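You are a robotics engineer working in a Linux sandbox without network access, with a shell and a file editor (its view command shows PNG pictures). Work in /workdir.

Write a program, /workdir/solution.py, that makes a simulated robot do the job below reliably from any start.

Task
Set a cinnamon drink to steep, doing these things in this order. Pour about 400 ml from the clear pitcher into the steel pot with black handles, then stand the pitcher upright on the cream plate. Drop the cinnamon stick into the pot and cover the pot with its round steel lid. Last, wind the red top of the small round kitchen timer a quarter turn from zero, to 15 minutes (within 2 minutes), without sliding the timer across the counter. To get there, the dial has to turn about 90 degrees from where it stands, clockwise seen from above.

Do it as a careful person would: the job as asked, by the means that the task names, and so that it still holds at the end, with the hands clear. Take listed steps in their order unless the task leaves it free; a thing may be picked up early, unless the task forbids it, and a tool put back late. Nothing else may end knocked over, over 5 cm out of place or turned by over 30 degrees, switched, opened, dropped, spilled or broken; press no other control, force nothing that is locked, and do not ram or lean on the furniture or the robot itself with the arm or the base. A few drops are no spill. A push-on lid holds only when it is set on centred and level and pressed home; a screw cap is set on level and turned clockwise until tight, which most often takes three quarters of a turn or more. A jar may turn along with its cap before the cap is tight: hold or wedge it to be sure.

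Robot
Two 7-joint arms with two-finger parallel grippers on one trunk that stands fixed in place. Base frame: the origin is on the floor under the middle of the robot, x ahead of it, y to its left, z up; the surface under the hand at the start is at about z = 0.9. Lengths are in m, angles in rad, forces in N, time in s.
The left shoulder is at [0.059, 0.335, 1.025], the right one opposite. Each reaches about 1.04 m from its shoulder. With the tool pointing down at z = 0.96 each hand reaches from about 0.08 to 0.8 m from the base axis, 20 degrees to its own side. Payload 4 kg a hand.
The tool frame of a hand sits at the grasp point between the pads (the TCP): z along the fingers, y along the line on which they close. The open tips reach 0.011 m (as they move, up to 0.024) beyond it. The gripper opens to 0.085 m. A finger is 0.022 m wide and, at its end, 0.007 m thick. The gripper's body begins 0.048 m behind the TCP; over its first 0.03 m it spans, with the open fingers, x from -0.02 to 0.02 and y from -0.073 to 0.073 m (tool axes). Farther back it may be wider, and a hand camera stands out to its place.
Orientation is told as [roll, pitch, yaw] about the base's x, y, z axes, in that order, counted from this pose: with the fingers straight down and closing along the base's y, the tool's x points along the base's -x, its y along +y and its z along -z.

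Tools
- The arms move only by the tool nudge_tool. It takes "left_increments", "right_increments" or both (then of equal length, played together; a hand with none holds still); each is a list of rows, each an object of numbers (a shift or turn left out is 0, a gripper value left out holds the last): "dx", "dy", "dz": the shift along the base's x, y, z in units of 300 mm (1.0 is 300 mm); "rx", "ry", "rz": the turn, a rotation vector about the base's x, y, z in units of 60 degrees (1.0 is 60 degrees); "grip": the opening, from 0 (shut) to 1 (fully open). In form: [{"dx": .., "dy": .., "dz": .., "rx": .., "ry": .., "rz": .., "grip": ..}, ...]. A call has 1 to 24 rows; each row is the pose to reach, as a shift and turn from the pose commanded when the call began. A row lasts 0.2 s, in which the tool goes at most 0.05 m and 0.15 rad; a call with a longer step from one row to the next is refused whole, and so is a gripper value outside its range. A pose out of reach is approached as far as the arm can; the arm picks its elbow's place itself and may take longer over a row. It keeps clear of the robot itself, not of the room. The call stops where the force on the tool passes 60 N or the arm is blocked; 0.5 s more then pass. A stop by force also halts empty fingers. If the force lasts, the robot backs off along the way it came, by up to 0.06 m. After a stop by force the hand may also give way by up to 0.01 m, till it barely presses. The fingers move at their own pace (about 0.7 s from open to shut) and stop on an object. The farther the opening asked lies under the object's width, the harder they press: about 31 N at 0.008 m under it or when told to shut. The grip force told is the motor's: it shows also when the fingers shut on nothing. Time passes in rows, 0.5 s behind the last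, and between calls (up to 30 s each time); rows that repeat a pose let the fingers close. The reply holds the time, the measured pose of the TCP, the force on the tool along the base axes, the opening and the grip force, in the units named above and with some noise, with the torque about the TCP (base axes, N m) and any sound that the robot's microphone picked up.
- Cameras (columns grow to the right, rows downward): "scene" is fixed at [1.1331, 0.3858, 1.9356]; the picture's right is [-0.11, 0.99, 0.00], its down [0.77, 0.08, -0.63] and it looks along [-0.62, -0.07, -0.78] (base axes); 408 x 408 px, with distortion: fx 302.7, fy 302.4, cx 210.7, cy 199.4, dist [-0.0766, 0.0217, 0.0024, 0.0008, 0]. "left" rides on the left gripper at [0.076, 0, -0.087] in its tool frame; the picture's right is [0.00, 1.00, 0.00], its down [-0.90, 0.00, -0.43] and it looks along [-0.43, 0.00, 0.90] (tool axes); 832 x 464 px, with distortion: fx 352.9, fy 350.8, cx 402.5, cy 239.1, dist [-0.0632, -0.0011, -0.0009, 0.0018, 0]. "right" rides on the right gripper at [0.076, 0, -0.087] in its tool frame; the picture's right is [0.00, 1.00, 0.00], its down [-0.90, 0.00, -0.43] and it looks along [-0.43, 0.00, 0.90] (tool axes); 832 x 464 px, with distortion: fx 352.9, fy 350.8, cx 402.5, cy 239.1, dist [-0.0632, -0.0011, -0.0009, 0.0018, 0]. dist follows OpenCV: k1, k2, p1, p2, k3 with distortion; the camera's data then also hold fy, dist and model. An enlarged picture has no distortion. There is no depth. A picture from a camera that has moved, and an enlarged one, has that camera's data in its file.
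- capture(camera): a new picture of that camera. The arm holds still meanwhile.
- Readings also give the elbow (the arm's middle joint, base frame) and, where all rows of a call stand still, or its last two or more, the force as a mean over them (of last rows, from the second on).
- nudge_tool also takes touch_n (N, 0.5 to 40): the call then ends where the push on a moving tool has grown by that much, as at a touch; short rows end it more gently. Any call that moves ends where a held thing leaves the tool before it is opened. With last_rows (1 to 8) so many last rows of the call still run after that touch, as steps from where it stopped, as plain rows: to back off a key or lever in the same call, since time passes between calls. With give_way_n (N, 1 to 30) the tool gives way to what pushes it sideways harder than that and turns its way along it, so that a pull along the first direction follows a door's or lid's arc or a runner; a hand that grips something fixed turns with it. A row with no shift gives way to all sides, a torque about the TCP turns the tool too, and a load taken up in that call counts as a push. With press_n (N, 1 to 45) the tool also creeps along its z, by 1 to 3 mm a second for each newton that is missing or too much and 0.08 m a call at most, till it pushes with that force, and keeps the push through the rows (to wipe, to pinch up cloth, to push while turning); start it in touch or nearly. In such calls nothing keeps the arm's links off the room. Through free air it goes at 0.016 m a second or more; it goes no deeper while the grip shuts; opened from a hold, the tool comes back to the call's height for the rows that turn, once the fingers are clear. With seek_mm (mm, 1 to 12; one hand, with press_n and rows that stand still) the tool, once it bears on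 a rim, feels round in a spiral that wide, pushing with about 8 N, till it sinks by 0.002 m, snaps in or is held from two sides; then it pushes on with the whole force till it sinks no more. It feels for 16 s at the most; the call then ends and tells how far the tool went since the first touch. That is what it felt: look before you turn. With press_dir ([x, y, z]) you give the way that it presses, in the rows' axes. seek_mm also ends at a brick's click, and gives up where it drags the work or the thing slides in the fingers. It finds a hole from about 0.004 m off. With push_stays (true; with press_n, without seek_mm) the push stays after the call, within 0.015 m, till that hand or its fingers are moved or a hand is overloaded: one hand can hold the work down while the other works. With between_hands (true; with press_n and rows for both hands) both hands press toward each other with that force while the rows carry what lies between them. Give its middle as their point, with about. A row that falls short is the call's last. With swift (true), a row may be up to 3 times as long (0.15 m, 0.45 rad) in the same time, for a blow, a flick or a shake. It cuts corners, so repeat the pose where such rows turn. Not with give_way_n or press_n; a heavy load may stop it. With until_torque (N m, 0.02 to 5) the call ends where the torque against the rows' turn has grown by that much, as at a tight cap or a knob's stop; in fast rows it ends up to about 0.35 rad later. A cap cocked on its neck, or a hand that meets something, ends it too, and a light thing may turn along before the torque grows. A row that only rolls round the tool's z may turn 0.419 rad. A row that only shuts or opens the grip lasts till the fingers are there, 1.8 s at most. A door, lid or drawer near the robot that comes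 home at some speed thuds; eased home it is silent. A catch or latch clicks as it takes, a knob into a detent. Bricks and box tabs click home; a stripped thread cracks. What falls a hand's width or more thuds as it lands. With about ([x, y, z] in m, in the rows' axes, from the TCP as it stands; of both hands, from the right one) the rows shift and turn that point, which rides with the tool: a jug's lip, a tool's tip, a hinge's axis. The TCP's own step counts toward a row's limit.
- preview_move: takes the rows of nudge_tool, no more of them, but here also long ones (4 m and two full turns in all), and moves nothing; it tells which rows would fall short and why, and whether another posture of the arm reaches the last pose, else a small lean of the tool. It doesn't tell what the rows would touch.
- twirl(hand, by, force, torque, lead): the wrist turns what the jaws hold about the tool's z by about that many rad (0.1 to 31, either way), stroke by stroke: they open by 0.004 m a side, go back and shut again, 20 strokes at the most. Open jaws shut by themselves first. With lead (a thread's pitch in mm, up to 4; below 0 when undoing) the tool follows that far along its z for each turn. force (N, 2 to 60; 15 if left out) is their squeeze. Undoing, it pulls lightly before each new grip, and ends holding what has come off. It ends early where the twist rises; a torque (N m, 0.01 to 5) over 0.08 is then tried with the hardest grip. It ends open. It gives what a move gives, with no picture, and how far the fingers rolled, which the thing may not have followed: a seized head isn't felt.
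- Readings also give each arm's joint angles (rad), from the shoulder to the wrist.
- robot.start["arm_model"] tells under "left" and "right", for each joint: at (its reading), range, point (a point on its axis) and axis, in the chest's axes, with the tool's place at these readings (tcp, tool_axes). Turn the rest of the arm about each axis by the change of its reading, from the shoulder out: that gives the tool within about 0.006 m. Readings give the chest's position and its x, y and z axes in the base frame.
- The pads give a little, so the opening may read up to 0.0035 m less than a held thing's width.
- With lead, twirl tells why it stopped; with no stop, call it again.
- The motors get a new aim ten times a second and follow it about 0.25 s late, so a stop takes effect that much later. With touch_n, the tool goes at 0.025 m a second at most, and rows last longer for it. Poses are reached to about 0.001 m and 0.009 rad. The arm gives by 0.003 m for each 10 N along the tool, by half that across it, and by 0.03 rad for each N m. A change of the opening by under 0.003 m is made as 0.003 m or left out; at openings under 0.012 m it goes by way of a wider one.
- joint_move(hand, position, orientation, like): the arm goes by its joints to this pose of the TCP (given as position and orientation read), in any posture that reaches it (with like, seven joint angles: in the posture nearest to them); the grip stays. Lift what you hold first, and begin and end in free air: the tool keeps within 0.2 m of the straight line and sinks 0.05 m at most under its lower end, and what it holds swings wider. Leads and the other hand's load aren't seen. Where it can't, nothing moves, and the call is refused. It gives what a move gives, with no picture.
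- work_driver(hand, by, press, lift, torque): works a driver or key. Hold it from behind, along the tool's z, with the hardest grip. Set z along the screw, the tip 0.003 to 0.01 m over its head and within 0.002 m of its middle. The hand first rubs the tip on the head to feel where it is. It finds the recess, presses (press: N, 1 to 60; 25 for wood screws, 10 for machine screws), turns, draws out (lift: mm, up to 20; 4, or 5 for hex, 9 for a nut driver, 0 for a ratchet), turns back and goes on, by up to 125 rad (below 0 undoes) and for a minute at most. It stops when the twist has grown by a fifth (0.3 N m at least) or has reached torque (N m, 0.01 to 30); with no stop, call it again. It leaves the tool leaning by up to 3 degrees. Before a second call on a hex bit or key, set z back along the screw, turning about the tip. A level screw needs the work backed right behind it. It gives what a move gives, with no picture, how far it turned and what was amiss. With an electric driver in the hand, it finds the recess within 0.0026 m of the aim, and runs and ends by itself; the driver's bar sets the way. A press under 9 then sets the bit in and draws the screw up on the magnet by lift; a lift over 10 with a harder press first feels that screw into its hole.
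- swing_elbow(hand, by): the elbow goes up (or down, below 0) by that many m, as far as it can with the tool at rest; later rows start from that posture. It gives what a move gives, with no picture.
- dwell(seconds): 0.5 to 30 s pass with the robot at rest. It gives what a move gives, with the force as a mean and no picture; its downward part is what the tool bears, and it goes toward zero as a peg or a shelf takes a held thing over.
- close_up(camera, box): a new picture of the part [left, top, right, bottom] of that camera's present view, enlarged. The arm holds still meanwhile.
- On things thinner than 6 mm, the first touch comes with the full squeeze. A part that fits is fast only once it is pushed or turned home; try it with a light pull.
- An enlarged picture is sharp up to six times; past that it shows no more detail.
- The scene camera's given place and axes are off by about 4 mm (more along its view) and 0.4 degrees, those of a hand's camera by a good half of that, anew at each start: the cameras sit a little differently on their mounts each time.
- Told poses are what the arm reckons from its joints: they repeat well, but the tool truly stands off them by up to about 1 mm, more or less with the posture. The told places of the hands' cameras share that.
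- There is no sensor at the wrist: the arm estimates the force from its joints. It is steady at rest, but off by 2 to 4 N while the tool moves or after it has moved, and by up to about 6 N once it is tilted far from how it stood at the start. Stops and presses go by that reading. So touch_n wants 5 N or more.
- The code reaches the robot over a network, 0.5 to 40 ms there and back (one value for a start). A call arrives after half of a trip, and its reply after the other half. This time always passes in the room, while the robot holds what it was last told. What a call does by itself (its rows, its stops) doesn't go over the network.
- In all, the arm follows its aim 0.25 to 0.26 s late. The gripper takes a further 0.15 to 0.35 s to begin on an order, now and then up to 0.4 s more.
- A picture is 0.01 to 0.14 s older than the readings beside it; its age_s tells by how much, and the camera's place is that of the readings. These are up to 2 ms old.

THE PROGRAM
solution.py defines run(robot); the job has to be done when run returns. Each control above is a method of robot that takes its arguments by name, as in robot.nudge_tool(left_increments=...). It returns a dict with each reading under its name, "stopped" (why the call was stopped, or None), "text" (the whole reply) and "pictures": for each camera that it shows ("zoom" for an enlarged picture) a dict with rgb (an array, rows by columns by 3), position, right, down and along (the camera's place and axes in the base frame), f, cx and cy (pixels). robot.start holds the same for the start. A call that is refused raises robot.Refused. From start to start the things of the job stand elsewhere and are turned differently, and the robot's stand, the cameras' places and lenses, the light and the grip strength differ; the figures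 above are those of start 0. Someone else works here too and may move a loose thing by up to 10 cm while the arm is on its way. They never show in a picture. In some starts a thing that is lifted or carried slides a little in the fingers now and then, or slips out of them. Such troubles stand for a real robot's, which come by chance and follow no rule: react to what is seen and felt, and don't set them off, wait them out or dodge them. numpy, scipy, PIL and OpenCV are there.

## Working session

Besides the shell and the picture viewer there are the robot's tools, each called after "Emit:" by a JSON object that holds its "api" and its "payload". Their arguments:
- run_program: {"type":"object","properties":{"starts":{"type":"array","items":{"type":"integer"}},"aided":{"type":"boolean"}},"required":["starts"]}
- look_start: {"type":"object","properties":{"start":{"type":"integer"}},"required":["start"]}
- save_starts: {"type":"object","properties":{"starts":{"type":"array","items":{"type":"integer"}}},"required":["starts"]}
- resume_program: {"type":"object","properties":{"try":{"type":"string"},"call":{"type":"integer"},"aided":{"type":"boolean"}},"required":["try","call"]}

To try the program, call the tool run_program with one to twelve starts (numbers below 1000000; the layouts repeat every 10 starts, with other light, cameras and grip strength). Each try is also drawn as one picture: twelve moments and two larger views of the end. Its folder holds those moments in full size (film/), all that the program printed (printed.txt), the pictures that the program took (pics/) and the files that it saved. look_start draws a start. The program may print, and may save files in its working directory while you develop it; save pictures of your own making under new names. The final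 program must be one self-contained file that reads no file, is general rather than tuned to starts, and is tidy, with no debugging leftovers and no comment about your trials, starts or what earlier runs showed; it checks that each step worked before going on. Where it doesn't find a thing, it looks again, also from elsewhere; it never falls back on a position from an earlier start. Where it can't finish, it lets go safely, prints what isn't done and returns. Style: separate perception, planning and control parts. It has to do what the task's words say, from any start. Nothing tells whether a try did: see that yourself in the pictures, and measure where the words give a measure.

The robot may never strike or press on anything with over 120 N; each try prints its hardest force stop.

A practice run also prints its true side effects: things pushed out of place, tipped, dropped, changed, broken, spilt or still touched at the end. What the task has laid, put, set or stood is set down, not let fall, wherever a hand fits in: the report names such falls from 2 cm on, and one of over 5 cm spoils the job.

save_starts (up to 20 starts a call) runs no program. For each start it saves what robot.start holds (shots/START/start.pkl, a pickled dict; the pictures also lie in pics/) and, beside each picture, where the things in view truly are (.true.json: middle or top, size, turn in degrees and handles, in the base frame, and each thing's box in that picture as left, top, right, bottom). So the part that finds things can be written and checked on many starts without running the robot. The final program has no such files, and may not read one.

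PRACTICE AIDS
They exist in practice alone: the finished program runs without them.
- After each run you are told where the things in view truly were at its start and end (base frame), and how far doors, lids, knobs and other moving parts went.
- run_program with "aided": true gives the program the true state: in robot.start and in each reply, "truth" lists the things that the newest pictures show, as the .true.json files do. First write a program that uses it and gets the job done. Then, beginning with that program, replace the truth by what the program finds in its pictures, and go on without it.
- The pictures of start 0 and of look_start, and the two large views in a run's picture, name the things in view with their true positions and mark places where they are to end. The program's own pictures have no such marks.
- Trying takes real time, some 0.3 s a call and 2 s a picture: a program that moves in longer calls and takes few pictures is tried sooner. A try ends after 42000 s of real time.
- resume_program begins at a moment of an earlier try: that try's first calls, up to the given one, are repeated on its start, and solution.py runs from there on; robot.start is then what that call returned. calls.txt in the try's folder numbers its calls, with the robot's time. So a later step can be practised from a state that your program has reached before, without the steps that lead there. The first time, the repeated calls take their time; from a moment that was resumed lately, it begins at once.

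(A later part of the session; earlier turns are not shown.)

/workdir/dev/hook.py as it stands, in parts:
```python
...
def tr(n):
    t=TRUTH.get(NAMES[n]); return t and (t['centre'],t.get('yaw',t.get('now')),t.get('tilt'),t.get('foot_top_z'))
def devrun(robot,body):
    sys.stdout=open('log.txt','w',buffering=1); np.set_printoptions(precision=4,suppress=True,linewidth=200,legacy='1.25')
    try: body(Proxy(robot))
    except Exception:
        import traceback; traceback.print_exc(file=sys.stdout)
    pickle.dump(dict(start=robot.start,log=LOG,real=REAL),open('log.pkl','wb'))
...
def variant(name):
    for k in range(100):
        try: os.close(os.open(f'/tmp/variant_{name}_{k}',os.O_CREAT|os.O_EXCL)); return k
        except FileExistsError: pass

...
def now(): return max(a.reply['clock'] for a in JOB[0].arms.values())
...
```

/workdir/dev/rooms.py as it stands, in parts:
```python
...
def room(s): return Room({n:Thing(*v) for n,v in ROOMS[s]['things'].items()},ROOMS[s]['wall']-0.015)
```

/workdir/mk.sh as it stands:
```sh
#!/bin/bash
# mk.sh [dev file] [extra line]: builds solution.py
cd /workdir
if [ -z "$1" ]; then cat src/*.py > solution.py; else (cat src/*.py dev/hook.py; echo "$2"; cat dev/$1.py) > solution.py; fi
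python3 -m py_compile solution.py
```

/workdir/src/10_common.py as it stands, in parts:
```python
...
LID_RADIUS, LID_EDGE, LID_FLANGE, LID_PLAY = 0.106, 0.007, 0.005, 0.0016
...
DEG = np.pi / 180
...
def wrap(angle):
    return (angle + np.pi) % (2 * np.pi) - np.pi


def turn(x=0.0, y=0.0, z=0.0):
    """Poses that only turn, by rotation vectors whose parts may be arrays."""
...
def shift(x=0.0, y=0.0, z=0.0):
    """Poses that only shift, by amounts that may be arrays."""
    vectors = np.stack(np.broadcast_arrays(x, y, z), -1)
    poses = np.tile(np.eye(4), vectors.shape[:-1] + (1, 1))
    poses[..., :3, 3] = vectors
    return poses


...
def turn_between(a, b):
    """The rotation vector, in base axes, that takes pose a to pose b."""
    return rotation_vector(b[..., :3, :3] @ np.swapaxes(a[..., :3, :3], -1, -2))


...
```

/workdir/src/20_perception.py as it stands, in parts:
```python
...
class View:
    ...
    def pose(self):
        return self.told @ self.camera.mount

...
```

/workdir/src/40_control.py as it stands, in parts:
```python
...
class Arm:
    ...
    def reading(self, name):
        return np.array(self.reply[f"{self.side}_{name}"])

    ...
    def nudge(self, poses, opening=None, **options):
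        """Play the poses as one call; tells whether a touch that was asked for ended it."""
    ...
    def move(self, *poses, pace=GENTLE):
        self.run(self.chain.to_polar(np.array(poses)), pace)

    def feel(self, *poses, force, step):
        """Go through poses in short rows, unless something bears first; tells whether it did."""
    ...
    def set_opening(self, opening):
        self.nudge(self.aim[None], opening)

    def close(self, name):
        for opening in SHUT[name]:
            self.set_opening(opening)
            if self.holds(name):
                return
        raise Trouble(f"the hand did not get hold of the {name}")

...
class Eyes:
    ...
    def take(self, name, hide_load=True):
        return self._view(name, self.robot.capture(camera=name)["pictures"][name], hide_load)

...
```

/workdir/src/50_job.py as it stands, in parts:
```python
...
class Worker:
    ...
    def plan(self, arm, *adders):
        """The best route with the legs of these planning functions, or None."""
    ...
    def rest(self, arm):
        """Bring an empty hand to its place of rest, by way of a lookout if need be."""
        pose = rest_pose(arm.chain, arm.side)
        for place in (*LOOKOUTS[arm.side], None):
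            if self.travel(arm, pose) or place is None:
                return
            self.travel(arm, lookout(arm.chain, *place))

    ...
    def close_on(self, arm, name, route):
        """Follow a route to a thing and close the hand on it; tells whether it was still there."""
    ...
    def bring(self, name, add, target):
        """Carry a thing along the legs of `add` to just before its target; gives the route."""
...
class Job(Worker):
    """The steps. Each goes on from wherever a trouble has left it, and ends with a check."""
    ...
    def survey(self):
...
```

```bash
cd /workdir; for s in 20 22 24 25 27 28 29; do echo == $s; grep -h "close_on.*timer\|press_and_turn\|turn_dial" runs/021_start$s/log.txt | cut -c1-200; done; sed -n '/Done: cover/,$p' runs/021_start25/log.txt | cut -c1-220
```

```text
== 20
 203.1- 210.2 close_on right timer True op 0.0619 gf 21.8 lean 0 ar 345 cost 0.77
 210.2- 214.9 press_and_turn  [ 0.2821 -0.0563  0.9561] F [ 1.1 -0.2 12.8] T [-0.14  0.36  0.08] op 0.0619
 194.4- 224.4 turn_dial  asked 92.5 wound 80.5 true ([0.281, -0.056, 0.948], 80.5, None, None)
 226.8- 233.8 close_on right timer True op 0.0616 gf 21.5 lean 0 ar 0 cost 0.65
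 233.8- 235.9 press_and_turn  [ 0.2829 -0.0543  0.9572] F [-1.4 -3.2 16.8] T [ 0.24  0.01 -0.02] op 0.0616
 224.4- 242.3 turn_dial  asked 12.0 wound 87.1 true ([0.282, -0.055, 0.948], 88.0, None, None)
== 22
 203.4- 210.6 close_on right timer True op 0.0621 gf 41.1 lean 0 ar 0 cost 1.70
 210.6- 215.3 press_and_turn  [ 0.3033 -0.3264  0.9571] F [-3.1 -1.  22.2] T [ 0.04 -0.35  0.05] op 0.0621
 198.6- 224.6 turn_dial  asked 92.5 wound 87.8 true ([0.304, -0.327, 0.948], 89.4, None, None)
== 24
 265.4- 272.7 close_on left timer True op 0.0616 gf 38.2 lean 0 ar 285 cost 0.76
 272.7- 277.4 press_and_turn  [0.3705 0.1597 0.957 ] F [ 3.  -1.7 19.8] T [ 0.12  0.32 -0.11] op 0.0616
 242.7- 289.4 turn_dial  asked 92.5 wound 75.4 true ([0.369, 0.159, 0.948], 76.3, None, None)
 322.6- 330.6 close_on right timer True op 0.0616 gf 39.0 lean 0 ar 330 cost 0.78
 330.6- 332.9 press_and_turn  [0.3697 0.1607 0.9574] F [-1.7 -3.2 22.5] T [-0.03 -0.09  0.21] op 0.0616
 289.4- 339.1 turn_dial  asked 17.1 wound 82.0 true ([0.371, 0.161, 0.948], 82.9, None, None)
 341.7- 349.1 close_on right timer True op 0.0616 gf 38.5 lean 0 ar 345 cost 0.78
 349.1- 351.2 press_and_turn  [0.3689 0.1615 0.9572] F [-1.8 -2.4 22.9] T [-0.61  0.39  0.01] op 0.0616
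 339.1- 357.0 turn_dial  asked 10.5 wound 85.4 true ([0.37, 0.162, 0.948], 86.9, None, None)
 359.7- 366.9 close_on right timer True op 0.0616 gf 37.7 lean 0 ar 0 cost 0.77
 366.9- 369.0 press_and_turn  [0.3691 0.1631 0.9573] F [-1.8 -3.4 23.8] T [ 0.23 -0.29  0.2 ] op 0.0616
 357.0- 374.0 turn_dial  asked 7.1 wound 88.5 true ([0.37, 0.163, 0.948], 88.0, None, None)
== 25
 205.5- 213.0 close_on right timer True op 0.0616 gf 43.1 lean 0 ar 300 cost 0.75
 213.0- 217.7 press_and_turn  [ 0.426  -0.1069  0.9571] F [ 1.   2.7 20.2] T [-0.43 -0.23 -0.1 ] op 0.0616
 181.2- 229.4 turn_dial  asked 92.5 wound 51.5 true ([0.426, -0.107, 0.948], 52.4, None, None)
 233.7- 241.0 close_on right timer True op 0.0619 gf 43.1 lean 0 ar 345 cost 0.70
 241.0- 244.1 press_and_turn  [ 0.4288 -0.1039  0.9586] F [ 1.9  1.2 19.6] T [-0.19  0.24 -0.11] op 0.0619
 229.4- 251.4 turn_dial  asked 41.0 wound 75.2 true ([0.428, -0.105, 0.948], 75.5, None, None)
 254.0- 261.3 close_on right timer True op 0.0619 gf 43.5 lean 0 ar 0 cost 0.65
 261.3- 263.7 press_and_turn  [ 0.4309 -0.1031  0.957 ] F [-2.6 -1.3 19.5] T [-0.27  0.39 -0.06] op 0.0619
 251.4- 270.1 turn_dial  asked 17.3 wound 84.8 true ([0.431, -0.102, 0.948], 85.1, None, None)
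 272.8- 280.0 close_on right timer True op 0.0616 gf 43.4 lean 0 ar 0 cost 0.64
 280.0- 282.4 press_and_turn  [ 0.4332 -0.1007  0.9576] F [-6.  -1.1 25.5] T [-0.03 -0.29  0.02] op 0.0616
 270.1- 289.0 turn_dial  asked 7.7 wound 87.0 true ([0.433, -0.101, 0.948], 87.2, None, None)
== 27
 211.7- 221.2 close_on right timer True op 0.062 gf 34.3 lean 0 ar 75 cost 1.18
 221.2- 225.9 press_and_turn  [0.297  0.0509 0.9575] F [-2.1 -4.1 23.2] T [ 0.39 -0.07 -0.01] op 0.062
 206.7- 231.2 turn_dial  asked 92.5 wound 90.6 true ([0.297, 0.051, 0.948], 90.6, None, None)
== 28
 212.9- 220.1 close_on right timer True op 0.0615 gf 27.1 lean 0 ar 330 cost 0.81
 220.1- 224.9 press_and_turn  [ 0.363  -0.2072  0.957 ] F [-2.3 -2.9 18.8] T [-0.04  0.2  -0.06] op 0.0615
 204.0- 235.7 turn_dial  asked 92.5 wound 90.9 true ([0.362, -0.207, 0.948], 90.8, None, None)
== 29
 254.6- 262.8 close_on right timer True op 0.0612 gf 21.5 lean 0 ar 45 cost 0.77
 262.8- 267.5 press_and_turn  [0.3495 0.0169 0.957 ] F [ 0.   0.6 17. ] T [-0.43 -0.29  0.15] op 0.0612
 239.3- 273.8 turn_dial  asked 92.5 wound 90.7 true ([0.35, 0.016, 0.948], 90.8, None, None)
Done: cover the pot
 186.1- 186.1 confirm right timer True (0.4210 -0.1096 0.900 y0) views54 true ([0.421, -0.109, 0.917], -99.0, 0, [0.9, 0.934])
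 190.1- 190.1 confirm right timer True (0.4211 -0.1096 0.900 y0) views57 true ([0.421, -0.109, 0.917], -99.0, 0, [0.9, 0.934])
 196.5- 196.5 confirm right timer True (0.4207 -0.1090 0.900 y0) views60 true ([0.421, -0.109, 0.917], -99.0, 0, [0.9, 0.934])
 205.5- 205.5 confirm right timer True (0.4218 -0.1087 0.900 y0) views63 true ([0.421, -0.109, 0.917], -99.0, 0, [0.9, 0.934])
 181.2- 205.5 see_scale right 172.31111059538972 true ([0.421, -0.109, 0.917], -99.0, 0, [0.9, 0.934]) ([0.421, -0.109, 0.948], 0.0, None, None)
 208.3- 208.3 confirm right timer True (0.4222 -0.1085 0.900 y172) views66 true ([0.421, -0.109, 0.917], -99.0, 0, [0.9, 0.934])
 208.3- 211.2 feel  touched False z-end -0.0004 F [-1.  -0.5  1.4] op 0.0851
 205.5- 213.0 close_on right timer True op 0.0616 gf 43.1 lean 0 ar 300 cost 0.75
 213.0- 217.7 press_and_turn  [ 0.426  -0.1069  0.9571] F [ 1.   2.7 20.2] T [-0.43 -0.23 -0.1 ] op 0.0616
 229.4- 229.4 confirm right timer True (0.4266 -0.1059 0.900 y172) views67 true ([0.426, -0.107, 0.917], -137.0, 0, [0.9, 0.934])
 220.6- 229.4 see_scale right -228.578661006895 true ([0.426, -0.107, 0.917], -137.0, 0, [0.9, 0.934]) ([0.426, -0.107, 0.948], 52.4, None, None)
 181.2- 229.4 turn_dial  asked 92.5 wound 51.5 true ([0.426, -0.107, 0.948], 52.4, None, None)
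 233.7- 233.7 confirm right timer True (0.4270 -0.1061 0.900 y-229) views70 true ([0.426, -0.107, 0.917], -137.0, 0, [0.9, 0.934])
 229.4- 233.7 see_scale right 133.02760411787185 true ([0.426, -0.107, 0.917], -137.0, 0, [0.9, 0.934]) ([0.426, -0.107, 0.948], 52.0, None, None)
 236.4- 236.4 confirm right timer True (0.4272 -0.1057 0.900 y133) views73 true ([0.426, -0.107, 0.917], -137.0, 0, [0.9, 0.934])
 236.4- 239.2 feel  touched False z-end 0.0008 F [0.5 1.4 1.5] op 0.0851
 233.7- 241.0 close_on right timer True op 0.0619 gf 43.1 lean 0 ar 345 cost 0.70
 241.0- 244.1 press_and_turn  [ 0.4288 -0.1039  0.9586] F [ 1.9  1.2 19.6] T [-0.19  0.24 -0.11] op 0.0619
 251.4- 251.4 confirm right timer True (0.4294 -0.1044 0.900 y133) views74 true ([0.428, -0.105, 0.917], -153.0, 0, [0.9, 0.934])
 246.8- 251.4 see_scale right 117.15834151738406 true ([0.428, -0.105, 0.917], -153.0, 0, [0.9, 0.934]) ([0.428, -0.105, 0.948], 75.5, None, None)
 229.4- 251.4 turn_dial  asked 41.0 wound 75.2 true ([0.428, -0.105, 0.948], 75.5, None, None)
 254.0- 254.0 confirm right timer True (0.4293 -0.1045 0.900 y117) views77 true ([0.428, -0.105, 0.917], -153.0, 0, [0.9, 0.934])
 251.4- 254.0 see_scale right 116.98574103541705 true ([0.428, -0.105, 0.917], -153.0, 0, [0.9, 0.934]) ([0.428, -0.105, 0.948], 75.2, None, None)
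 256.7- 256.7 confirm right timer True (0.4294 -0.1041 0.900 y117) views80 true ([0.428, -0.105, 0.917], -153.0, 0, [0.9, 0.934])
 256.7- 259.5 feel  touched False z-end -0.0009 F [-0.1  0.8  1.5] op 0.0851
 254.0- 261.3 close_on right timer True op 0.0619 gf 43.5 lean 0 ar 0 cost 0.65
 261.3- 263.7 press_and_turn  [ 0.4309 -0.1031  0.957 ] F [-2.6 -1.3 19.5] T [-0.27  0.39 -0.06] op 0.0619
 270.1- 270.1 confirm right timer True (0.4319 -0.1021 0.900 y117) views81 true ([0.431, -0.102, 0.917], -159.0, 0, [0.9, 0.934])
 266.4- 270.1 see_scale right 110.58402016559627 true ([0.431, -0.102, 0.917], -159.0, 0, [0.9, 0.934]) ([0.431, -0.102, 0.948], 85.1, None, None)
 251.4- 270.1 turn_dial  asked 17.3 wound 84.8 true ([0.431, -0.102, 0.948], 85.1, None, None)
 272.8- 272.8 confirm right timer True (0.4315 -0.1023 0.900 y111) views84 true ([0.431, -0.102, 0.917], -159.0, 0, [0.9, 0.934])
 270.1- 272.8 see_scale right 110.15117371742501 true ([0.431, -0.102, 0.917], -159.0, 0, [0.9, 0.934]) ([0.431, -0.102, 0.948], 84.8, None, None)
 275.4- 275.4 confirm right timer True (0.4326 -0.1017 0.900 y110) views87 true ([0.431, -0.102, 0.917], -159.0, 0, [0.9, 0.934])
 275.4- 278.2 feel  touched False z-end -0.0003 F [-0.6  1.3  1.4] op 0.0851
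 272.8- 280.0 close_on right timer True op 0.0616 gf 43.4 lean 0 ar 0 cost 0.64
 280.0- 282.4 press_and_turn  [ 0.4332 -0.1007  0.9576] F [-6.  -1.1 25.5] T [-0.03 -0.29  0.02] op 0.0616
 289.0- 289.0 confirm right timer True (0.4337 -0.1005 0.900 y110) views88 true ([0.433, -0.101, 0.917], -163.0, 0, [0.9, 0.934])
 285.3- 289.0 see_scale right 107.0331386935065 true ([0.433, -0.101, 0.917], -163.0, 0, [0.9, 0.934]) ([0.433, -0.101, 0.948], 87.2, None, None)
 270.1- 289.0 turn_dial  asked 7.7 wound 87.0 true ([0.433, -0.101, 0.948], 87.2, None, None)
Trouble: the dial does not stand at 15 minutes
 289.0- 293.7 recover  
Done: wind the timer
```

```bash
cd /workdir
cat > dev/x_t.py <<'E'
def body(robot):
    J=Job(robot); J.survey(); A=J.right; J.rest(J.left)
    wind=partial(add_wind,angle=92*DEG)
    r=J.plan(A,wind); J.close_on(A,'timer',r); P0=A.aim.copy(); M0=A.pose
    rad=P0[:2,3]-A.chain.shoulder[:2]; rad/=np.linalg.norm(rad); tan=np.array([-rad[1],rad[0]]); B=np.array([[*rad,0],[*tan,0],[0,0,1]])
    print('q',A.q,'elbow',A.reading('elbow'))
    for dr,dz in ((0,0),(0,-2),(-1,-2),(-1,-4),(-2,-4),(-3,-4),(-3,-6),(-4,-6),(-5,-6),(-4,-6),(-4,-8),(-2,-4),(0,0)):
        A.nudge(np.array([shift(*(rad*dr/1e3),dz/1e3)@P0]*5)); J.eyes.take('right')
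        print(dr,dz,'pose',np.round(B@(A.pose[:3,3]-M0[:3,3])*1e3,2),'rot',np.round(B@turn_between(M0,A.pose)/DEG,2),'F',B@A.reading('contact_force'),'T',B@A.reading('ft_torque'),tr('timer'))
    print(A.reply['text'])
    A.set_opening(0.085); A.move(shift(z=0.05)@P0)
    J.rest(A); L=J.left
    J.room.wall_y = max(J.room.wall_y, J.room.things["pot"].y + LID_RADIUS + 0.025)
    r=J.bring('lid',partial(add_put,onto='pot'),'pot'); rng=np.random.default_rng(variant('lid3')); over=L.aim.copy()
    J.eyes.take('scene'); e=np.array(tr('lid')[0][:2])-L.pose[:2,3]
    for off in (0.003,0.005,0.002,0.004,0.007,0.0):
        J.eyes.take('scene'); tp=np.array(tr('pot')[0]); a=rng.uniform(0,6.3); e=np.array(tr('lid')[0][:2])-L.pose[:2,3]
        put=r['put'].copy(); put[:2,3]=tp[:2]-e+off*np.array([np.cos(a),np.sin(a)])
        L.move(shift(z=0.015)@put); L.feel(shift(z=-0.014)@put,force=5,step=0.002); J.eyes.take('scene'); t0=now(); print('   touch',tr('lid'),tr('pot')[0])
        try: L.nudge(np.array([L.aim]*3),press_n=9,seek_mm=7,press_dir=[0,0,-1])
        except Trouble as t: print(t)
        print('   ',[l for l in L.reply['text'].split('\n') if 'seek' in l or 'felt' in l or 'touch' in l or 'sank' in l]); J.eyes.take('scene')
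        print('RES',off,'t %.1f'%(now()-t0),'off',np.round(1e3*(np.array(tr('lid')[0])-tr('pot')[0])[:2],1),tr('lid')[2:],'potmoved',np.round(1e3*np.hypot(*(np.array(tr('pot')[0])-tp)[:2]),1))
        if off==0.003: print(L.reply['text'])
        L.move(shift(z=0.02)@put); J.eyes.take('scene'); print('   lifted',tr('lid'))
def run(robot): devrun(robot,body)
E
./mk.sh x_t
```

```text
(no output)
```

Emit:
{"api": "run_program", "payload": {"starts": [25,27], "aided": true}}

```text
start 25: the program ran to its end; ended at 265 s after 122 calls; force stops 0; side effects: steel pot lid is still touched; picture: runs/022_start25/film.png
truly, at the start (base frame, m): plastic pitcher middle [0.485, 0.336, 1.0], turned -91.0 degrees; steel pot middle [0.606, 0.673, 0.954], turned -115.0 degrees; plastic plate middle [0.746, 0.26, 0.909], turned 0.0 degrees; cinnamon stick middle [0.321, 0.125, 0.905], turned -64.0 degrees; steel pot lid middle [0.654, -0.199, 0.919], turned -167.0 degrees; dial middle [0.421, -0.109, 0.948], turned to 0.0 degrees (shut 0.0, open 355.0); kitchen timer middle [0.421, -0.109, 0.917], turned -99.0 degrees
truly, at the end (base frame, m): plastic pitcher middle [0.485, 0.336, 1.0], turned -91.0 degrees; steel pot middle [0.598, 0.679, 0.954], turned -140.0 degrees; plastic plate middle [0.746, 0.26, 0.909], turned 0.0 degrees; cinnamon stick middle [0.321, 0.125, 0.905], turned -64.0 degrees; steel pot lid middle [0.597, 0.676, 1.041], turned -88.0 degrees; dial middle [0.421, -0.109, 0.948], turned to 0.0 degrees (shut 0.0, open 355.0); kitchen timer middle [0.421, -0.109, 0.917], turned -99.0 degrees; plastic spoon middle [0.888, 0.775, 1.038], turned -77.0 degrees; wooden spoon middle [0.901, 0.77, 1.051], turned -60.0 degrees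; utensil crock middle [0.893, 0.8, 0.983], turned -90.0 degrees; plastic spoon middle [0.897, 0.825, 1.037], turned 89.0 degrees; wooden spatula middle [0.908, 0.823, 1.044], turned 89.0 degrees; pitcher lid middle [0.87, 0.434, 0.912], turned -90.0 degrees
truly, parts that move: dial turns from 0 (shut) to 355 (open) degrees: 0 at the start, 0 to 0.1 on the way, 0 at the end

start 27: the program ran to its end; ended at 260 s after 121 calls; force stops 0; side effects: steel pot lid is still touched; picture: runs/022_start27/film.png
truly, at the start (base frame, m): plastic pitcher middle [0.328, 0.307, 1.0], turned -157.0 degrees; steel pot middle [0.371, 0.681, 0.954], turned -126.0 degrees; plastic plate middle [0.62, 0.334, 0.909], turned 70.0 degrees; cinnamon stick middle [0.439, 0.178, 0.905], turned 116.0 degrees; steel pot lid middle [0.437, -0.16, 0.919], turned -15.0 degrees; dial middle [0.296, 0.05, 0.948], turned to 0.0 degrees (shut 0.0, open 355.0); kitchen timer middle [0.296, 0.05, 0.917], turned 111.0 degrees
truly, at the end (base frame, m): plastic pitcher middle [0.328, 0.307, 1.0], turned -157.0 degrees; steel pot middle [0.375, 0.669, 0.954], turned -152.0 degrees; plastic plate middle [0.62, 0.334, 0.909], turned 70.0 degrees; cinnamon stick middle [0.439, 0.178, 0.905], turned 116.0 degrees; steel pot lid middle [0.379, 0.668, 1.045], turned 88.0 degrees; dial middle [0.295, 0.048, 0.948], turned to 0.1 degrees (shut 0.0, open 355.0); kitchen timer middle [0.295, 0.048, 0.917], turned 111.0 degrees; front right burner knob middle [0.045, 0.591, 0.777], turned to -0.0 degrees (shut 0.0, open 160.0)
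truly, parts that move: dial turns from 0 (shut) to 355 (open) degrees: 0 at the start, 0 to 0.1 on the way, 0.1 at the end; front right burner knob turns from 0 (shut) to 160 (open) degrees: -0 at the start, -0 to -0 on the way, -0 at the end
```

```bash
cd /workdir; for s in 25 27; do grep -v "confirm\|look_around\|survey\|!! nudge_tool stopped in row.*asked" runs/022_start$s/log.txt | cut -c1-330; done
```

```text
  73.9-  76.7 feel  touched False z-end 0.0002 F [-0.1  0.2  1.3] op 0.0851
  58.9-  78.6 close_on right timer True op 0.0616 gf 43.5 lean 0 ar 15 cost 0.77
q [ 1.182  0.457  0.911  1.737 -0.389  1.141  0.112] elbow [ 0.1391 -0.157   1.4   ]
0 0 pose [0. 0. 0.] rot [ 0.05 -0.02  0.  ] F [0.288  0.6458 1.3   ] T [0.0489 0.0401 0.09  ] ([0.421, -0.109, 0.917], -99.0, 0, [0.9, 0.935])
0 -2 pose [ 0.31 -0.08  0.  ] rot [ 0.05 -0.02  0.  ] F [0.0873 0.8902 5.    ] T [-0.022   0.0965  0.12  ] ([0.421, -0.109, 0.917], -99.0, 0, [0.9, 0.935])
-1 -2 pose [0.36 0.01 0.  ] rot [ 0.05 -0.02  0.  ] F [1.6041 1.2356 4.6   ] T [0.0238 0.1505 0.07  ] ([0.421, -0.109, 0.917], -99.0, 0, [0.9, 0.935])
-1 -4 pose [0.5  0.04 0.  ] rot [-0.02 -0.05  0.  ] F [0.3222 1.4513 8.7   ] T [ 0.0588  0.1875 -0.02  ] ([0.421, -0.109, 0.917], -99.0, 0, [0.9, 0.935])
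-2 -4 pose [0.5  0.04 0.  ] rot [-0.05 -0.16  0.11] F [ 2.1093 -0.0272  7.8   ] T [ 0.0627  0.0433 -0.01  ] ([0.421, -0.109, 0.917], -99.0, 0, [0.9, 0.935])
-3 -4 pose [0.  0.  0.1] rot [ 0.03 -0.31  0.12] F [2.9585 0.3837 7.9   ] T [ 0.0614 -0.015   0.03  ] ([0.421, -0.109, 0.917], -99.0, 0, [0.9, 0.935])
-3 -6 pose [0. 0. 0.] rot [ 0.03 -0.31  0.12] F [ 3.0868  0.7756 11.7   ] T [0.0288 0.0646 0.02  ] ([0.421, -0.109, 0.917], -99.0, 0, [0.9, 0.935])
-4 -6 pose [0. 0. 0.] rot [-0.08 -0.27  0.11] F [ 3.065  0.553 11.8  ] T [ 0.1222  0.1004 -0.03  ] ([0.421, -0.109, 0.917], -99.0, 0, [0.9, 0.935])
-5 -6 pose [-0.28 -0.06  0.1 ] rot [-0.01 -0.42  0.12] F [ 4.3592  0.9203 12.    ] T [0.0658 0.0295 0.02  ] ([0.421, -0.109, 0.917], -99.0, 0, [0.9, 0.935])
-4 -6 pose [-0.22  0.02  0.  ] rot [ 0.03 -0.31  0.12] F [ 3.2343  0.4466 12.2   ] T [-0.0116  0.0191  0.07  ] ([0.421, -0.109, 0.917], -99.0, 0, [0.9, 0.935])
-4 -8 pose [-0.19 -0.12  0.  ] rot [-0.12 -0.38  0.11] F [ 0.37   -0.3509 17.    ] T [ 0.3988 -0.2863 -0.07  ] ([0.421, -0.109, 0.917], -99.0, 0, [0.9, 0.935])
-2 -4 pose [-0.02 -0.22  0.  ] rot [ 0.06 -0.2   0.  ] F [-0.2076  1.5482  8.3   ] T [-0.2366 -0.0756  0.    ] ([0.421, -0.109, 0.917], -99.0, 0, [0.9, 0.935])
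0 0 pose [ 0.12 -0.19  0.1 ] rot [ 0.08 -0.14  0.  ] F [-0.4956  0.9024  0.    ] T [ 0.0038 -0.1442 -0.08  ] ([0.421, -0.109, 0.917], -99.0, 0, [0.9, 0.935])
clock: 99.2
left_position: [0.4467, 0.5082, 1.2803]
left_orientation: [0.0, 0.523, -2.704]
left_contact_force: [-0.3, -1.0, -0.4]
left_mean force: [-0.28, -1.05, -0.41]
left_ft_torque: [-0.1, 0.31, -0.02]
left_opening: 0.0851
left_grip_force: 0.1
left_joint angles: [-0.243, -0.068, 0.169, 1.302, 0.024, 1.382, -0.021]
left_elbow: [0.0319, 0.3291, 1.4451]
right_position: [0.4211, -0.1089, 0.9584]
right_orientation: [0.003, 0.004, -2.876]
right_contact_force: [-0.9, 0.5, 0.0]
right_mean force: [-0.92, 0.54, 0.07]
right_ft_torque: [0.08, -0.12, -0.08]
right_opening: 0.0616
right_grip_force: 43.7
right_joint angles: [1.178, 0.454, 0.906, 1.738, -0.386, 1.138, 0.108]
right_elbow: [0.139, -0.1579, 1.401]
right joints allow a turn about the tool's z of: [3.84, -3.316]
chest position: [0.0002, 0.0, 1.0247]
chest axes: [[1.0, 0.0, 0.0], [0.0, 1.0, 0.0], [0.0, 0.0, 1.0]]
 116.9- 120.5 feel  touched False z-end -0.0000 F [-1.4  1.   0.2] op 0.0505
 107.2- 122.3 close_on left lid True op 0.0277 gf 43.9 lean 20 ar 320 cost 3.83
 107.2- 134.2 bring lid pot cost 1.05 zmax 1.10 ease 0
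 135.8- 138.2 feel  touched True z-end 0.0171 F [-0.5  0.3 -1.7] op 0.0274
   touch ([0.604, 0.671, 1.025], -90.0, 1, [1.002, 1.049]) [0.606, 0.673, 0.954]
    ['the left tool went since the first touch: [0.0064, 0.0043, -0.0047]']
RES 0.003 t 17.2 off [ 1. -2.] (0, [1.003, 1.042]) potmoved 5.7
clock: 155.4
left_position: [0.6093, 0.6737, 1.0493]
left_orientation: [-0.002, 0.356, -2.438]
left_contact_force: [-4.5, 1.7, 4.1]
left_mean force: [-1.41, -0.38, 5.06]
left_ft_torque: [0.22, 0.21, -0.35]
left_opening: 0.027
left_grip_force: 44.3
left_joint angles: [-0.45, 0.578, 0.157, 1.119, -0.042, 1.1, -0.124]
left_elbow: [0.2651, 0.4351, 1.3771]
right_position: [0.4324, -0.3656, 1.2797]
right_orientation: [-0.003, 1.084, -2.323]
right_contact_force: [-2.5, 0.5, -2.2]
right_mean force: [-2.4, 0.43, -2.11]
right_ft_torque: [-0.03, -0.16, -0.32]
right_opening: 0.0851
right_grip_force: 0.0
right_joint angles: [1.337, -0.951, 0.845, 1.688, 0.276, 1.08, 0.482]
right_elbow: [-0.0111, -0.662, 1.2729]
left joints allow a turn about the tool's z of: [3.665, -3.316]
the left tool went since the first touch: [0.0064, 0.0043, -0.0047]
chest position: [-0.0, -0.0001, 1.0247]
chest axes: [[1.0, 0.0, 0.0002], [0.0, 1.0, 0.0001], [-0.0002, -0.0001, 1.0]]
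   lifted ([0.606, 0.668, 1.038], -90.0, 0, [1.018, 1.058])
 157.7- 159.7 feel  touched True z-end 0.0156 F [-0.1 -1.2 -1.1] op 0.027
   touch ([0.611, 0.675, 1.026], -90.0, 2, [1.002, 1.05]) [0.609, 0.673, 0.954]
    ['the left tool went since the first touch: [-0.0047, 0.0013, -0.005]']
RES 0.005 t 17.1 off [0. 2.] (0, [1.003, 1.042]) potmoved 3.2
   lifted ([0.608, 0.681, 1.041], -89.0, 1, [1.019, 1.062])
 178.9- 181.2 feel  touched True z-end 0.0140 F [-1.7 -0.2 -0.8] op 0.027
   touch ([0.609, 0.68, 1.026], -89.0, 2, [1.002, 1.05]) [0.607, 0.677, 0.954]
    ['the left tool went since the first touch: [-0.0074, 0.0022, -0.0041]']
RES 0.002 t 17.2 off [0. 2.] (0, [1.003, 1.042]) potmoved 5.8
   lifted ([0.608, 0.682, 1.041], -88.0, 1, [1.021, 1.062])
 200.6- 202.9 feel  touched True z-end 0.0132 F [-1.4 -1.   0. ] op 0.027
   touch ([0.605, 0.686, 1.026], -88.0, 2, [1.002, 1.05]) [0.602, 0.682, 0.954]
    ['the left tool went since the first touch: [0.0009, -0.0044, -0.0034]']
RES 0.004 t 17.2 off [-1.  0.] (0, [1.003, 1.042]) potmoved 5.1
   lifted ([0.603, 0.684, 1.041], -89.0, 0, [1.021, 1.061])
 222.5- 224.8 feel  touched True z-end 0.0138 F [-0.9  0.2 -2.3] op 0.027
   touch ([0.605, 0.678, 1.027], -89.0, 1, [1.006, 1.047]) [0.604, 0.682, 0.954]
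    ['the left tool went since the first touch: [-0.0085, 0.0021, -0.0038]']
RES 0.007 t 17.2 off [-1.  1.] (0, [1.003, 1.042]) potmoved 7.6
   lifted ([0.604, 0.679, 1.04], -88.0, 0, [1.02, 1.06])
 244.4- 246.5 feel  touched True z-end 0.0139 F [ 0.7 -1.1 -1.1] op 0.027
   touch ([0.595, 0.683, 1.027], -88.0, 1, [1.005, 1.048]) [0.597, 0.679, 0.954]
    ['the left tool went since the first touch: [0.0053, -0.0019, -0.0044]']
RES 0.0 t 17.2 off [ 0. -2.] (0, [1.003, 1.042]) potmoved 4.2
   lifted ([0.597, 0.676, 1.041], -88.0, 0, [1.021, 1.061])
  73.6-  76.4 feel  touched False z-end 0.0002 F [ 0.7 -1.7 -0.4] op 0.0852
  57.9-  78.2 close_on right timer True op 0.062 gf 34.9 lean 0 ar 345 cost 0.84
q [ 1.293  0.419  0.403  1.648 -0.176  1.112 -1.103] elbow [ 0.1129 -0.1651  1.408 ]
0 0 pose [ 0.05 -0.09  0.  ] rot [0. 0. 0.] F [-0.2874 -0.876  -1.1   ] T [ 0.1677 -0.2959 -0.03  ] ([0.296, 0.049, 0.917], 111.0, 0, [0.9, 0.935])
0 -2 pose [ 0.36 -0.02  0.  ] rot [-0.11 -0.03 -0.  ] F [-0.9588 -0.3475  2.6   ] T [ 0.0167 -0.2589  0.    ] ([0.296, 0.049, 0.917], 111.0, 0, [0.9, 0.935])
-1 -2 pose [-0.26 -0.16  0.1 ] rot [-0.02 -0.13 -0.06] F [ 1.2699 -0.1655  2.2   ] T [ 0.1556 -0.2565 -0.01  ] ([0.296, 0.049, 0.917], 111.0, 0, [0.9, 0.935])
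-1 -4 pose [-0.12 -0.19  0.  ] rot [-0.05 -0.02 -0.06] F [ 0.1219 -0.3939  6.    ] T [ 0.2646 -0.1085  0.01  ] ([0.296, 0.049, 0.917], 111.0, 0, [0.9, 0.935])
-2 -4 pose [-0.34 -0.21  0.1 ] rot [-0.02 -0.13 -0.06] F [1.4745 0.0755 5.8   ] T [ 0.1397 -0.1726  0.01  ] ([0.296, 0.049, 0.917], 111.0, 0, [0.9, 0.935])
-3 -4 pose [-0.86  0.06  0.  ] rot [-0.01 -0.36  0.  ] F [ 2.3224 -1.5154  5.6   ] T [ 0.1742 -0.2101  0.06  ] ([0.295, 0.048, 0.917], 111.0, 0, [0.9, 0.935])
-3 -6 pose [-0.91  0.15 -0.1 ] rot [-0.07 -0.38  0.  ] F [ 2.4598 -1.5491  9.1   ] T [ 0.1721 -0.1295  0.08  ] ([0.295, 0.048, 0.917], 111.0, 0, [0.9, 0.935])
-4 -6 pose [-0.91  0.15 -0.1 ] rot [-0.07 -0.38  0.  ] F [ 2.4934 -1.4117  9.1   ] T [ 0.1446 -0.1228  0.08  ] ([0.295, 0.048, 0.917], 111.0, 0, [0.9, 0.935])
-5 -6 pose [-1.22  0.08  0.  ] rot [-0.02 -0.54  0.  ] F [ 3.3485 -0.8932  8.6   ] T [ 0.1089 -0.1796  0.03  ] ([0.295, 0.048, 0.917], 111.0, 0, [0.9, 0.935])
-4 -6 pose [-1.27  0.17  0.  ] rot [-0.02 -0.54  0.  ] F [ 3.2111 -0.8595  8.7   ] T [ 0.0933 -0.1539  0.03  ] ([0.295, 0.048, 0.917], 111.0, 0, [0.9, 0.935])
-4 -8 pose [-1.05  0.18 -0.1 ] rot [-0.1  -0.27 -0.06] F [ 2.0631 -1.0879 12.9   ] T [ 0.0275 -0.0067  0.02  ] ([0.295, 0.048, 0.917], 111.0, 0, [0.9, 0.935])
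-2 -4 pose [-1.   0.1 -0.1] rot [-0.02 -0.13 -0.06] F [ 0.7386 -0.2538  6.2   ] T [ 0.042 -0.185 -0.03 ] ([0.295, 0.048, 0.917], 111.0, 0, [0.9, 0.935])
0 0 pose [-1.   0.1 -0.2] rot [-0.11 -0.03 -0.06] F [-1.2307 -0.8633 -0.9   ] T [ 0.063  -0.2775 -0.03  ] ([0.295, 0.048, 0.917], 111.0, 0, [0.9, 0.935])
clock: 98.3
left_position: [0.4459, 0.506, 1.2798]
left_orientation: [-0.002, 0.526, -2.705]
left_contact_force: [-0.6, -1.3, 0.4]
left_mean force: [-0.55, -1.31, 0.37]
left_ft_torque: [0.16, 0.05, -0.2]
left_opening: 0.0852
left_grip_force: 0.0
left_joint angles: [-0.237, -0.073, 0.166, 1.309, 0.03, 1.379, -0.03]
left_elbow: [0.03, 0.328, 1.445]
right_position: [0.2953, 0.0476, 0.9582]
right_orientation: [0.002, 0.004, 2.881]
right_contact_force: [0.1, -1.5, -0.9]
right_mean force: [0.1, -1.41, -0.31]
right_ft_torque: [0.27, -0.09, -0.03]
right_opening: 0.062
right_grip_force: 34.8
right_joint angles: [1.293, 0.415, 0.401, 1.653, -0.173, 1.11, -1.107]
right_elbow: [0.113, -0.1661, 1.4092]
right joints allow a turn about the tool's z of: [2.269, -5.411]
chest position: [0.0002, -0.0002, 1.0247]
chest axes: [[1.0, 0.0, 0.0], [0.0, 1.0, 0.0], [0.0, 0.0, 1.0]]
 115.3- 118.3 feel  touched False z-end 0.0001 F [ 0.2 -1.5 -0.5] op 0.0504
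 106.8- 120.1 close_on left lid True op 0.0276 gf 35.4 lean 0 ar 40 cost 1.34
 106.8- 133.3 bring lid pot cost 1.02 zmax 1.11 ease 0
 134.7- 137.2 feel  touched True z-end 0.0167 F [-0.3 -0.4  0.7] op 0.0276
   touch ([0.368, 0.682, 1.025], 86.0, 2, [1.002, 1.049]) [0.371, 0.681, 0.954]
    ['the left tool went since the first touch: [0.0076, -0.0035, -0.0074]']
RES 0.003 t 17.1 off [ 1. -2.] (0, [1.003, 1.042]) potmoved 4.1
clock: 154.3
left_position: [0.3738, 0.6796, 1.0459]
left_orientation: [0.003, 0.001, -0.694]
left_contact_force: [-2.0, 2.8, 5.9]
left_mean force: [-0.02, -1.0, 5.59]
left_ft_torque: [-0.05, 0.18, -0.07]
left_opening: 0.0276
left_grip_force: 35.2
left_joint angles: [-0.656, 0.393, 0.279, 1.375, -0.105, 1.386, -1.513]
left_elbow: [0.1849, 0.4341, 1.413]
right_position: [0.4338, -0.3644, 1.2799]
right_orientation: [0.002, 1.082, -2.32]
right_contact_force: [-1.7, -0.4, -1.8]
right_mean force: [-1.65, -0.36, -1.82]
right_ft_torque: [0.25, -0.53, -0.05]
right_opening: 0.0848
right_grip_force: 0.2
right_joint angles: [1.428, -1.021, 0.766, 1.688, 0.433, 1.124, 0.333]
right_elbow: [0.016, -0.6841, 1.2488]
left joints allow a turn about the tool's z of: [5.585, -2.269]
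the left tool went since the first touch: [0.0076, -0.0035, -0.0074]
chest position: [0.0001, -0.0002, 1.0247]
chest axes: [[1.0, 0.0, 0.0001], [0.0, 1.0, 0.0], [-0.0001, 0.0, 1.0]]
   lifted ([0.369, 0.679, 1.044], 86.0, 0, [1.024, 1.064])
 156.6- 159.0 feel  touched True z-end 0.0130 F [ 0.6 -1.8  0.5] op 0.0276
   touch ([0.381, 0.674, 1.026], 85.0, 2, [1.002, 1.051]) [0.375, 0.678, 0.954]
   !! nudge_tool stopped in row 3 (left hand): it sank and bears again, or is held from two sides; the commanded pose is now the measured one []
the left arm stopped: stopped in row 3 (left hand): it sank and bears again, or is held from two sides; the commanded pose is now the measured one
    ['the left tool went since the first touch: [-0.0039, -0.0007, -0.0051]', 'stopped in row 3 (left hand): it sank and bears again, or is held from two sides; the commanded pose is now the measured one']
RES 0.005 t 12.2 off [0. 1.] (0, [1.003, 1.042]) potmoved 6.3
   lifted ([0.38, 0.677, 1.048], 86.0, 0, [1.028, 1.068])
 173.4- 176.3 feel  touched True z-end 0.0111 F [ 0.4 -1.8 -0.2] op 0.0276
   touch ([0.379, 0.674, 1.026], 86.0, 1, [1.003, 1.048]) [0.377, 0.672, 0.954]
    ['the left tool went since the first touch: [-0.0043, -0.0057, -0.0029]']
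RES 0.002 t 17.2 off [-1.  1.] (0, [1.003, 1.042]) potmoved 5.1
   lifted ([0.376, 0.676, 1.045], 87.0, 1, [1.024, 1.066])
 195.7- 198.3 feel  touched True z-end 0.0084 F [ 1.4 -1.9 -1.3] op 0.0276
   touch ([0.374, 0.671, 1.023], 87.0, 0, [1.003, 1.043]) [0.374, 0.669, 0.954]
    ['the left tool went since the first touch: [0.0065, -0.0017, -0.0002]']
RES 0.004 t 17.2 off [ 1. -2.] (0, [1.003, 1.042]) potmoved 6.3
   lifted ([0.378, 0.666, 1.045], 87.0, 0, [1.024, 1.065])
 217.6- 219.9 feel  touched True z-end 0.0129 F [ 0.1 -0.8 -1.2] op 0.0276
   touch ([0.378, 0.672, 1.027], 87.0, 1, [1.007, 1.048]) [0.38, 0.668, 0.954]
    ['the left tool went since the first touch: [0.0018, -0.0065, -0.0043]']
RES 0.007 t 17.1 off [ 0. -2.] (0, [1.003, 1.042]) potmoved 1.0
   lifted ([0.377, 0.672, 1.045], 87.0, 0, [1.025, 1.064])
 239.3- 241.7 feel  touched True z-end 0.0120 F [ 0.5 -1.  -1.8] op 0.0276
   touch ([0.38, 0.664, 1.027], 87.0, 1, [1.006, 1.047]) [0.38, 0.667, 0.954]
    ['the left tool went since the first touch: [-0.0047, 0.0061, -0.0032]']
RES 0.0 t 17.1 off [0. 2.] (0, [1.003, 1.042]) potmoved 5.4
   lifted ([0.379, 0.668, 1.045], 88.0, 0, [1.024, 1.065])
```

```bash
cd /workdir
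cat > dev/x_t.py <<'E'
def body(robot):
    J=Job(robot); J.survey(); A=J.right; J.rest(J.left)
    wind=partial(add_wind,angle=92*DEG); r=J.plan(A,wind); J.close_on(A,'timer',r); G=A.squeeze; A.set_opening(0.085); P0=A.aim.copy()
    rad=P0[:2,3]-A.chain.shoulder[:2]; rad/=np.linalg.norm(rad); tan=np.array([-rad[1],rad[0]]); B=np.array([[*rad,0],[*tan,0],[0,0,1]])
    def state():
        J.eyes.take('scene'); J.eyes.take('right'); return np.array(tr('timer')[0]),tr('timer')[1],tr('dial')[1]
    ang=44*DEG
    for mode,k,F,step in (('grip',0,14,.11),('grip',.35,14,.11),('grip',.35,14,.055),('grip',.6,14,.11),('grip',.35,0.72*G,.11),('top',.35,30,.11),('grip',.2,14,.11),('grip',0,14,.11)):
        try:
            a=state(); P=P0.copy(); P[:2,3]=a[0][:2]; A.move(shift(z=0.035)@P)
            if mode=='grip': A.move(P); A.close('timer')
            else: A.set_opening(0.03); A.feel(P,force=5,step=0.002)
            M0=A.pose; an=np.r_[np.zeros(7),np.linspace(0,ang,int(ang/step)+2)[1:],ang][:24]
            A.nudge(A.aim@turn(z=an),press_n=float(F),press_dir=[*(-k*rad),-1]); M1=A.pose; Fo=B@A.reading('contact_force'); T=B@A.reading('ft_torque')
            if mode=='grip': A.set_opening(0.085)
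            A.move(shift(z=0.035)@A.pose); A.set_opening(0.085); b=state()
            print('RES',mode,k,'F %.0f'%F,step,'| dial %.1f->%.1f (%.1f) base %.0f'%(a[2],b[2],b[2]-a[2],wrap((b[1]-a[1])*DEG)/DEG),'moved',np.round(B@(b[0]-a[0])*1e3,0)[:2],'tcp',np.round(B@(M1[:3,3]-M0[:3,3])*1e3,1),'F',np.round(Fo,1),'T',np.round(T,2),'G',G)
        except Trouble as t: print(t); A.set_opening(0.085); A.move(shift(z=0.035)@A.pose)
def run(robot): devrun(robot,body)
E
./mk.sh x_t
```

```text
(no output)
```

Emit:
{"api": "run_program", "payload": {"starts": [25,24,20], "aided": true}}

```text
start 25: the program ran to its end; ended at 208 s after 116 calls; force stops 0; side effects: none; picture: runs/023_start25/film.png
truly, at the start (base frame, m): plastic pitcher middle [0.485, 0.336, 1.0], turned -91.0 degrees; steel pot middle [0.606, 0.673, 0.954], turned -115.0 degrees; plastic plate middle [0.746, 0.26, 0.909], turned 0.0 degrees; cinnamon stick middle [0.321, 0.125, 0.905], turned -64.0 degrees; steel pot lid middle [0.654, -0.199, 0.919], turned -167.0 degrees; dial middle [0.421, -0.109, 0.948], turned to 0.0 degrees (shut 0.0, open 355.0); kitchen timer middle [0.421, -0.109, 0.917], turned -99.0 degrees
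truly, at the end (base frame, m): plastic pitcher middle [0.485, 0.336, 1.0], turned -91.0 degrees; steel pot middle [0.606, 0.673, 0.954], turned -115.0 degrees; plastic plate middle [0.746, 0.26, 0.909], turned 0.0 degrees; cinnamon stick middle [0.321, 0.125, 0.905], turned -64.0 degrees; steel pot lid middle [0.654, -0.199, 0.919], turned -167.0 degrees; dial middle [0.427, -0.12, 0.948], turned to 242.5 degrees (shut 0.0, open 355.0); kitchen timer middle [0.427, -0.12, 0.917], turned 162.0 degrees
truly, parts that move: dial turns from 0 (shut) to 355 (open) degrees: 0 at the start, 0 to 243 on the way, 242.5 at the end

start 24: the program ran to its end; ended at 60 s after 26 calls; force stops 0; side effects: none; picture: runs/023_start24/film.png
truly, at the start (base frame, m): plastic pitcher middle [0.419, 0.339, 1.0], turned -137.0 degrees; steel pot middle [0.546, 0.831, 0.954], turned 90.0 degrees; plastic plate middle [0.653, 0.399, 0.909], turned 5.0 degrees; cinnamon stick middle [0.603, 0.231, 0.905], turned -163.0 degrees; steel pot lid middle [0.52, -0.05, 0.919], turned 107.0 degrees; dial middle [0.368, 0.162, 0.948], turned to 0.0 degrees (shut 0.0, open 355.0); kitchen timer middle [0.368, 0.162, 0.917], turned -83.0 degrees
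truly, at the end (base frame, m): plastic pitcher middle [0.419, 0.339, 1.0], turned -137.0 degrees; steel pot middle [0.546, 0.831, 0.954], turned 90.0 degrees; plastic plate middle [0.653, 0.399, 0.909], turned 5.0 degrees; cinnamon stick middle [0.603, 0.231, 0.905], turned -163.0 degrees; steel pot lid middle [0.52, -0.05, 0.919], turned 107.0 degrees; dial middle [0.368, 0.162, 0.948], turned to 0.0 degrees (shut 0.0, open 355.0); kitchen timer middle [0.368, 0.162, 0.917], turned -83.0 degrees
truly, parts that move: dial turns from 0 (shut) to 355 (open) degrees: 0 at the start, 0 to 0 on the way, 0 at the end

start 20: the program ran to its end; ended at 205 s after 117 calls; force stops 0; side effects: none; picture: runs/023_start20/film.png
truly, at the start (base frame, m): plastic pitcher middle [0.318, 0.234, 1.0], turned 180.0 degrees; steel pot middle [0.565, 0.729, 0.954], turned 164.0 degrees; plastic plate middle [0.603, 0.283, 0.909], turned -4.0 degrees; cinnamon stick middle [0.541, 0.087, 0.905], turned -7.0 degrees; steel pot lid middle [0.551, -0.123, 0.919], turned -175.0 degrees; dial middle [0.28, -0.058, 0.948], turned to 0.0 degrees (shut 0.0, open 355.0); kitchen timer middle [0.28, -0.058, 0.917], turned 164.0 degrees
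truly, at the end (base frame, m): plastic pitcher middle [0.318, 0.234, 1.0], turned 180.0 degrees; steel pot middle [0.565, 0.729, 0.954], turned 164.0 degrees; plastic plate middle [0.603, 0.283, 0.909], turned -4.0 degrees; cinnamon stick middle [0.541, 0.087, 0.905], turned -7.0 degrees; steel pot lid middle [0.551, -0.123, 0.919], turned -175.0 degrees; dial middle [0.281, -0.057, 0.948], turned to 295.6 degrees (shut 0.0, open 355.0); kitchen timer middle [0.281, -0.057, 0.917], turned 127.0 degrees
truly, parts that move: dial turns from 0 (shut) to 355 (open) degrees: 0 at the start, 0 to 296.1 on the way, 295.6 at the end
```

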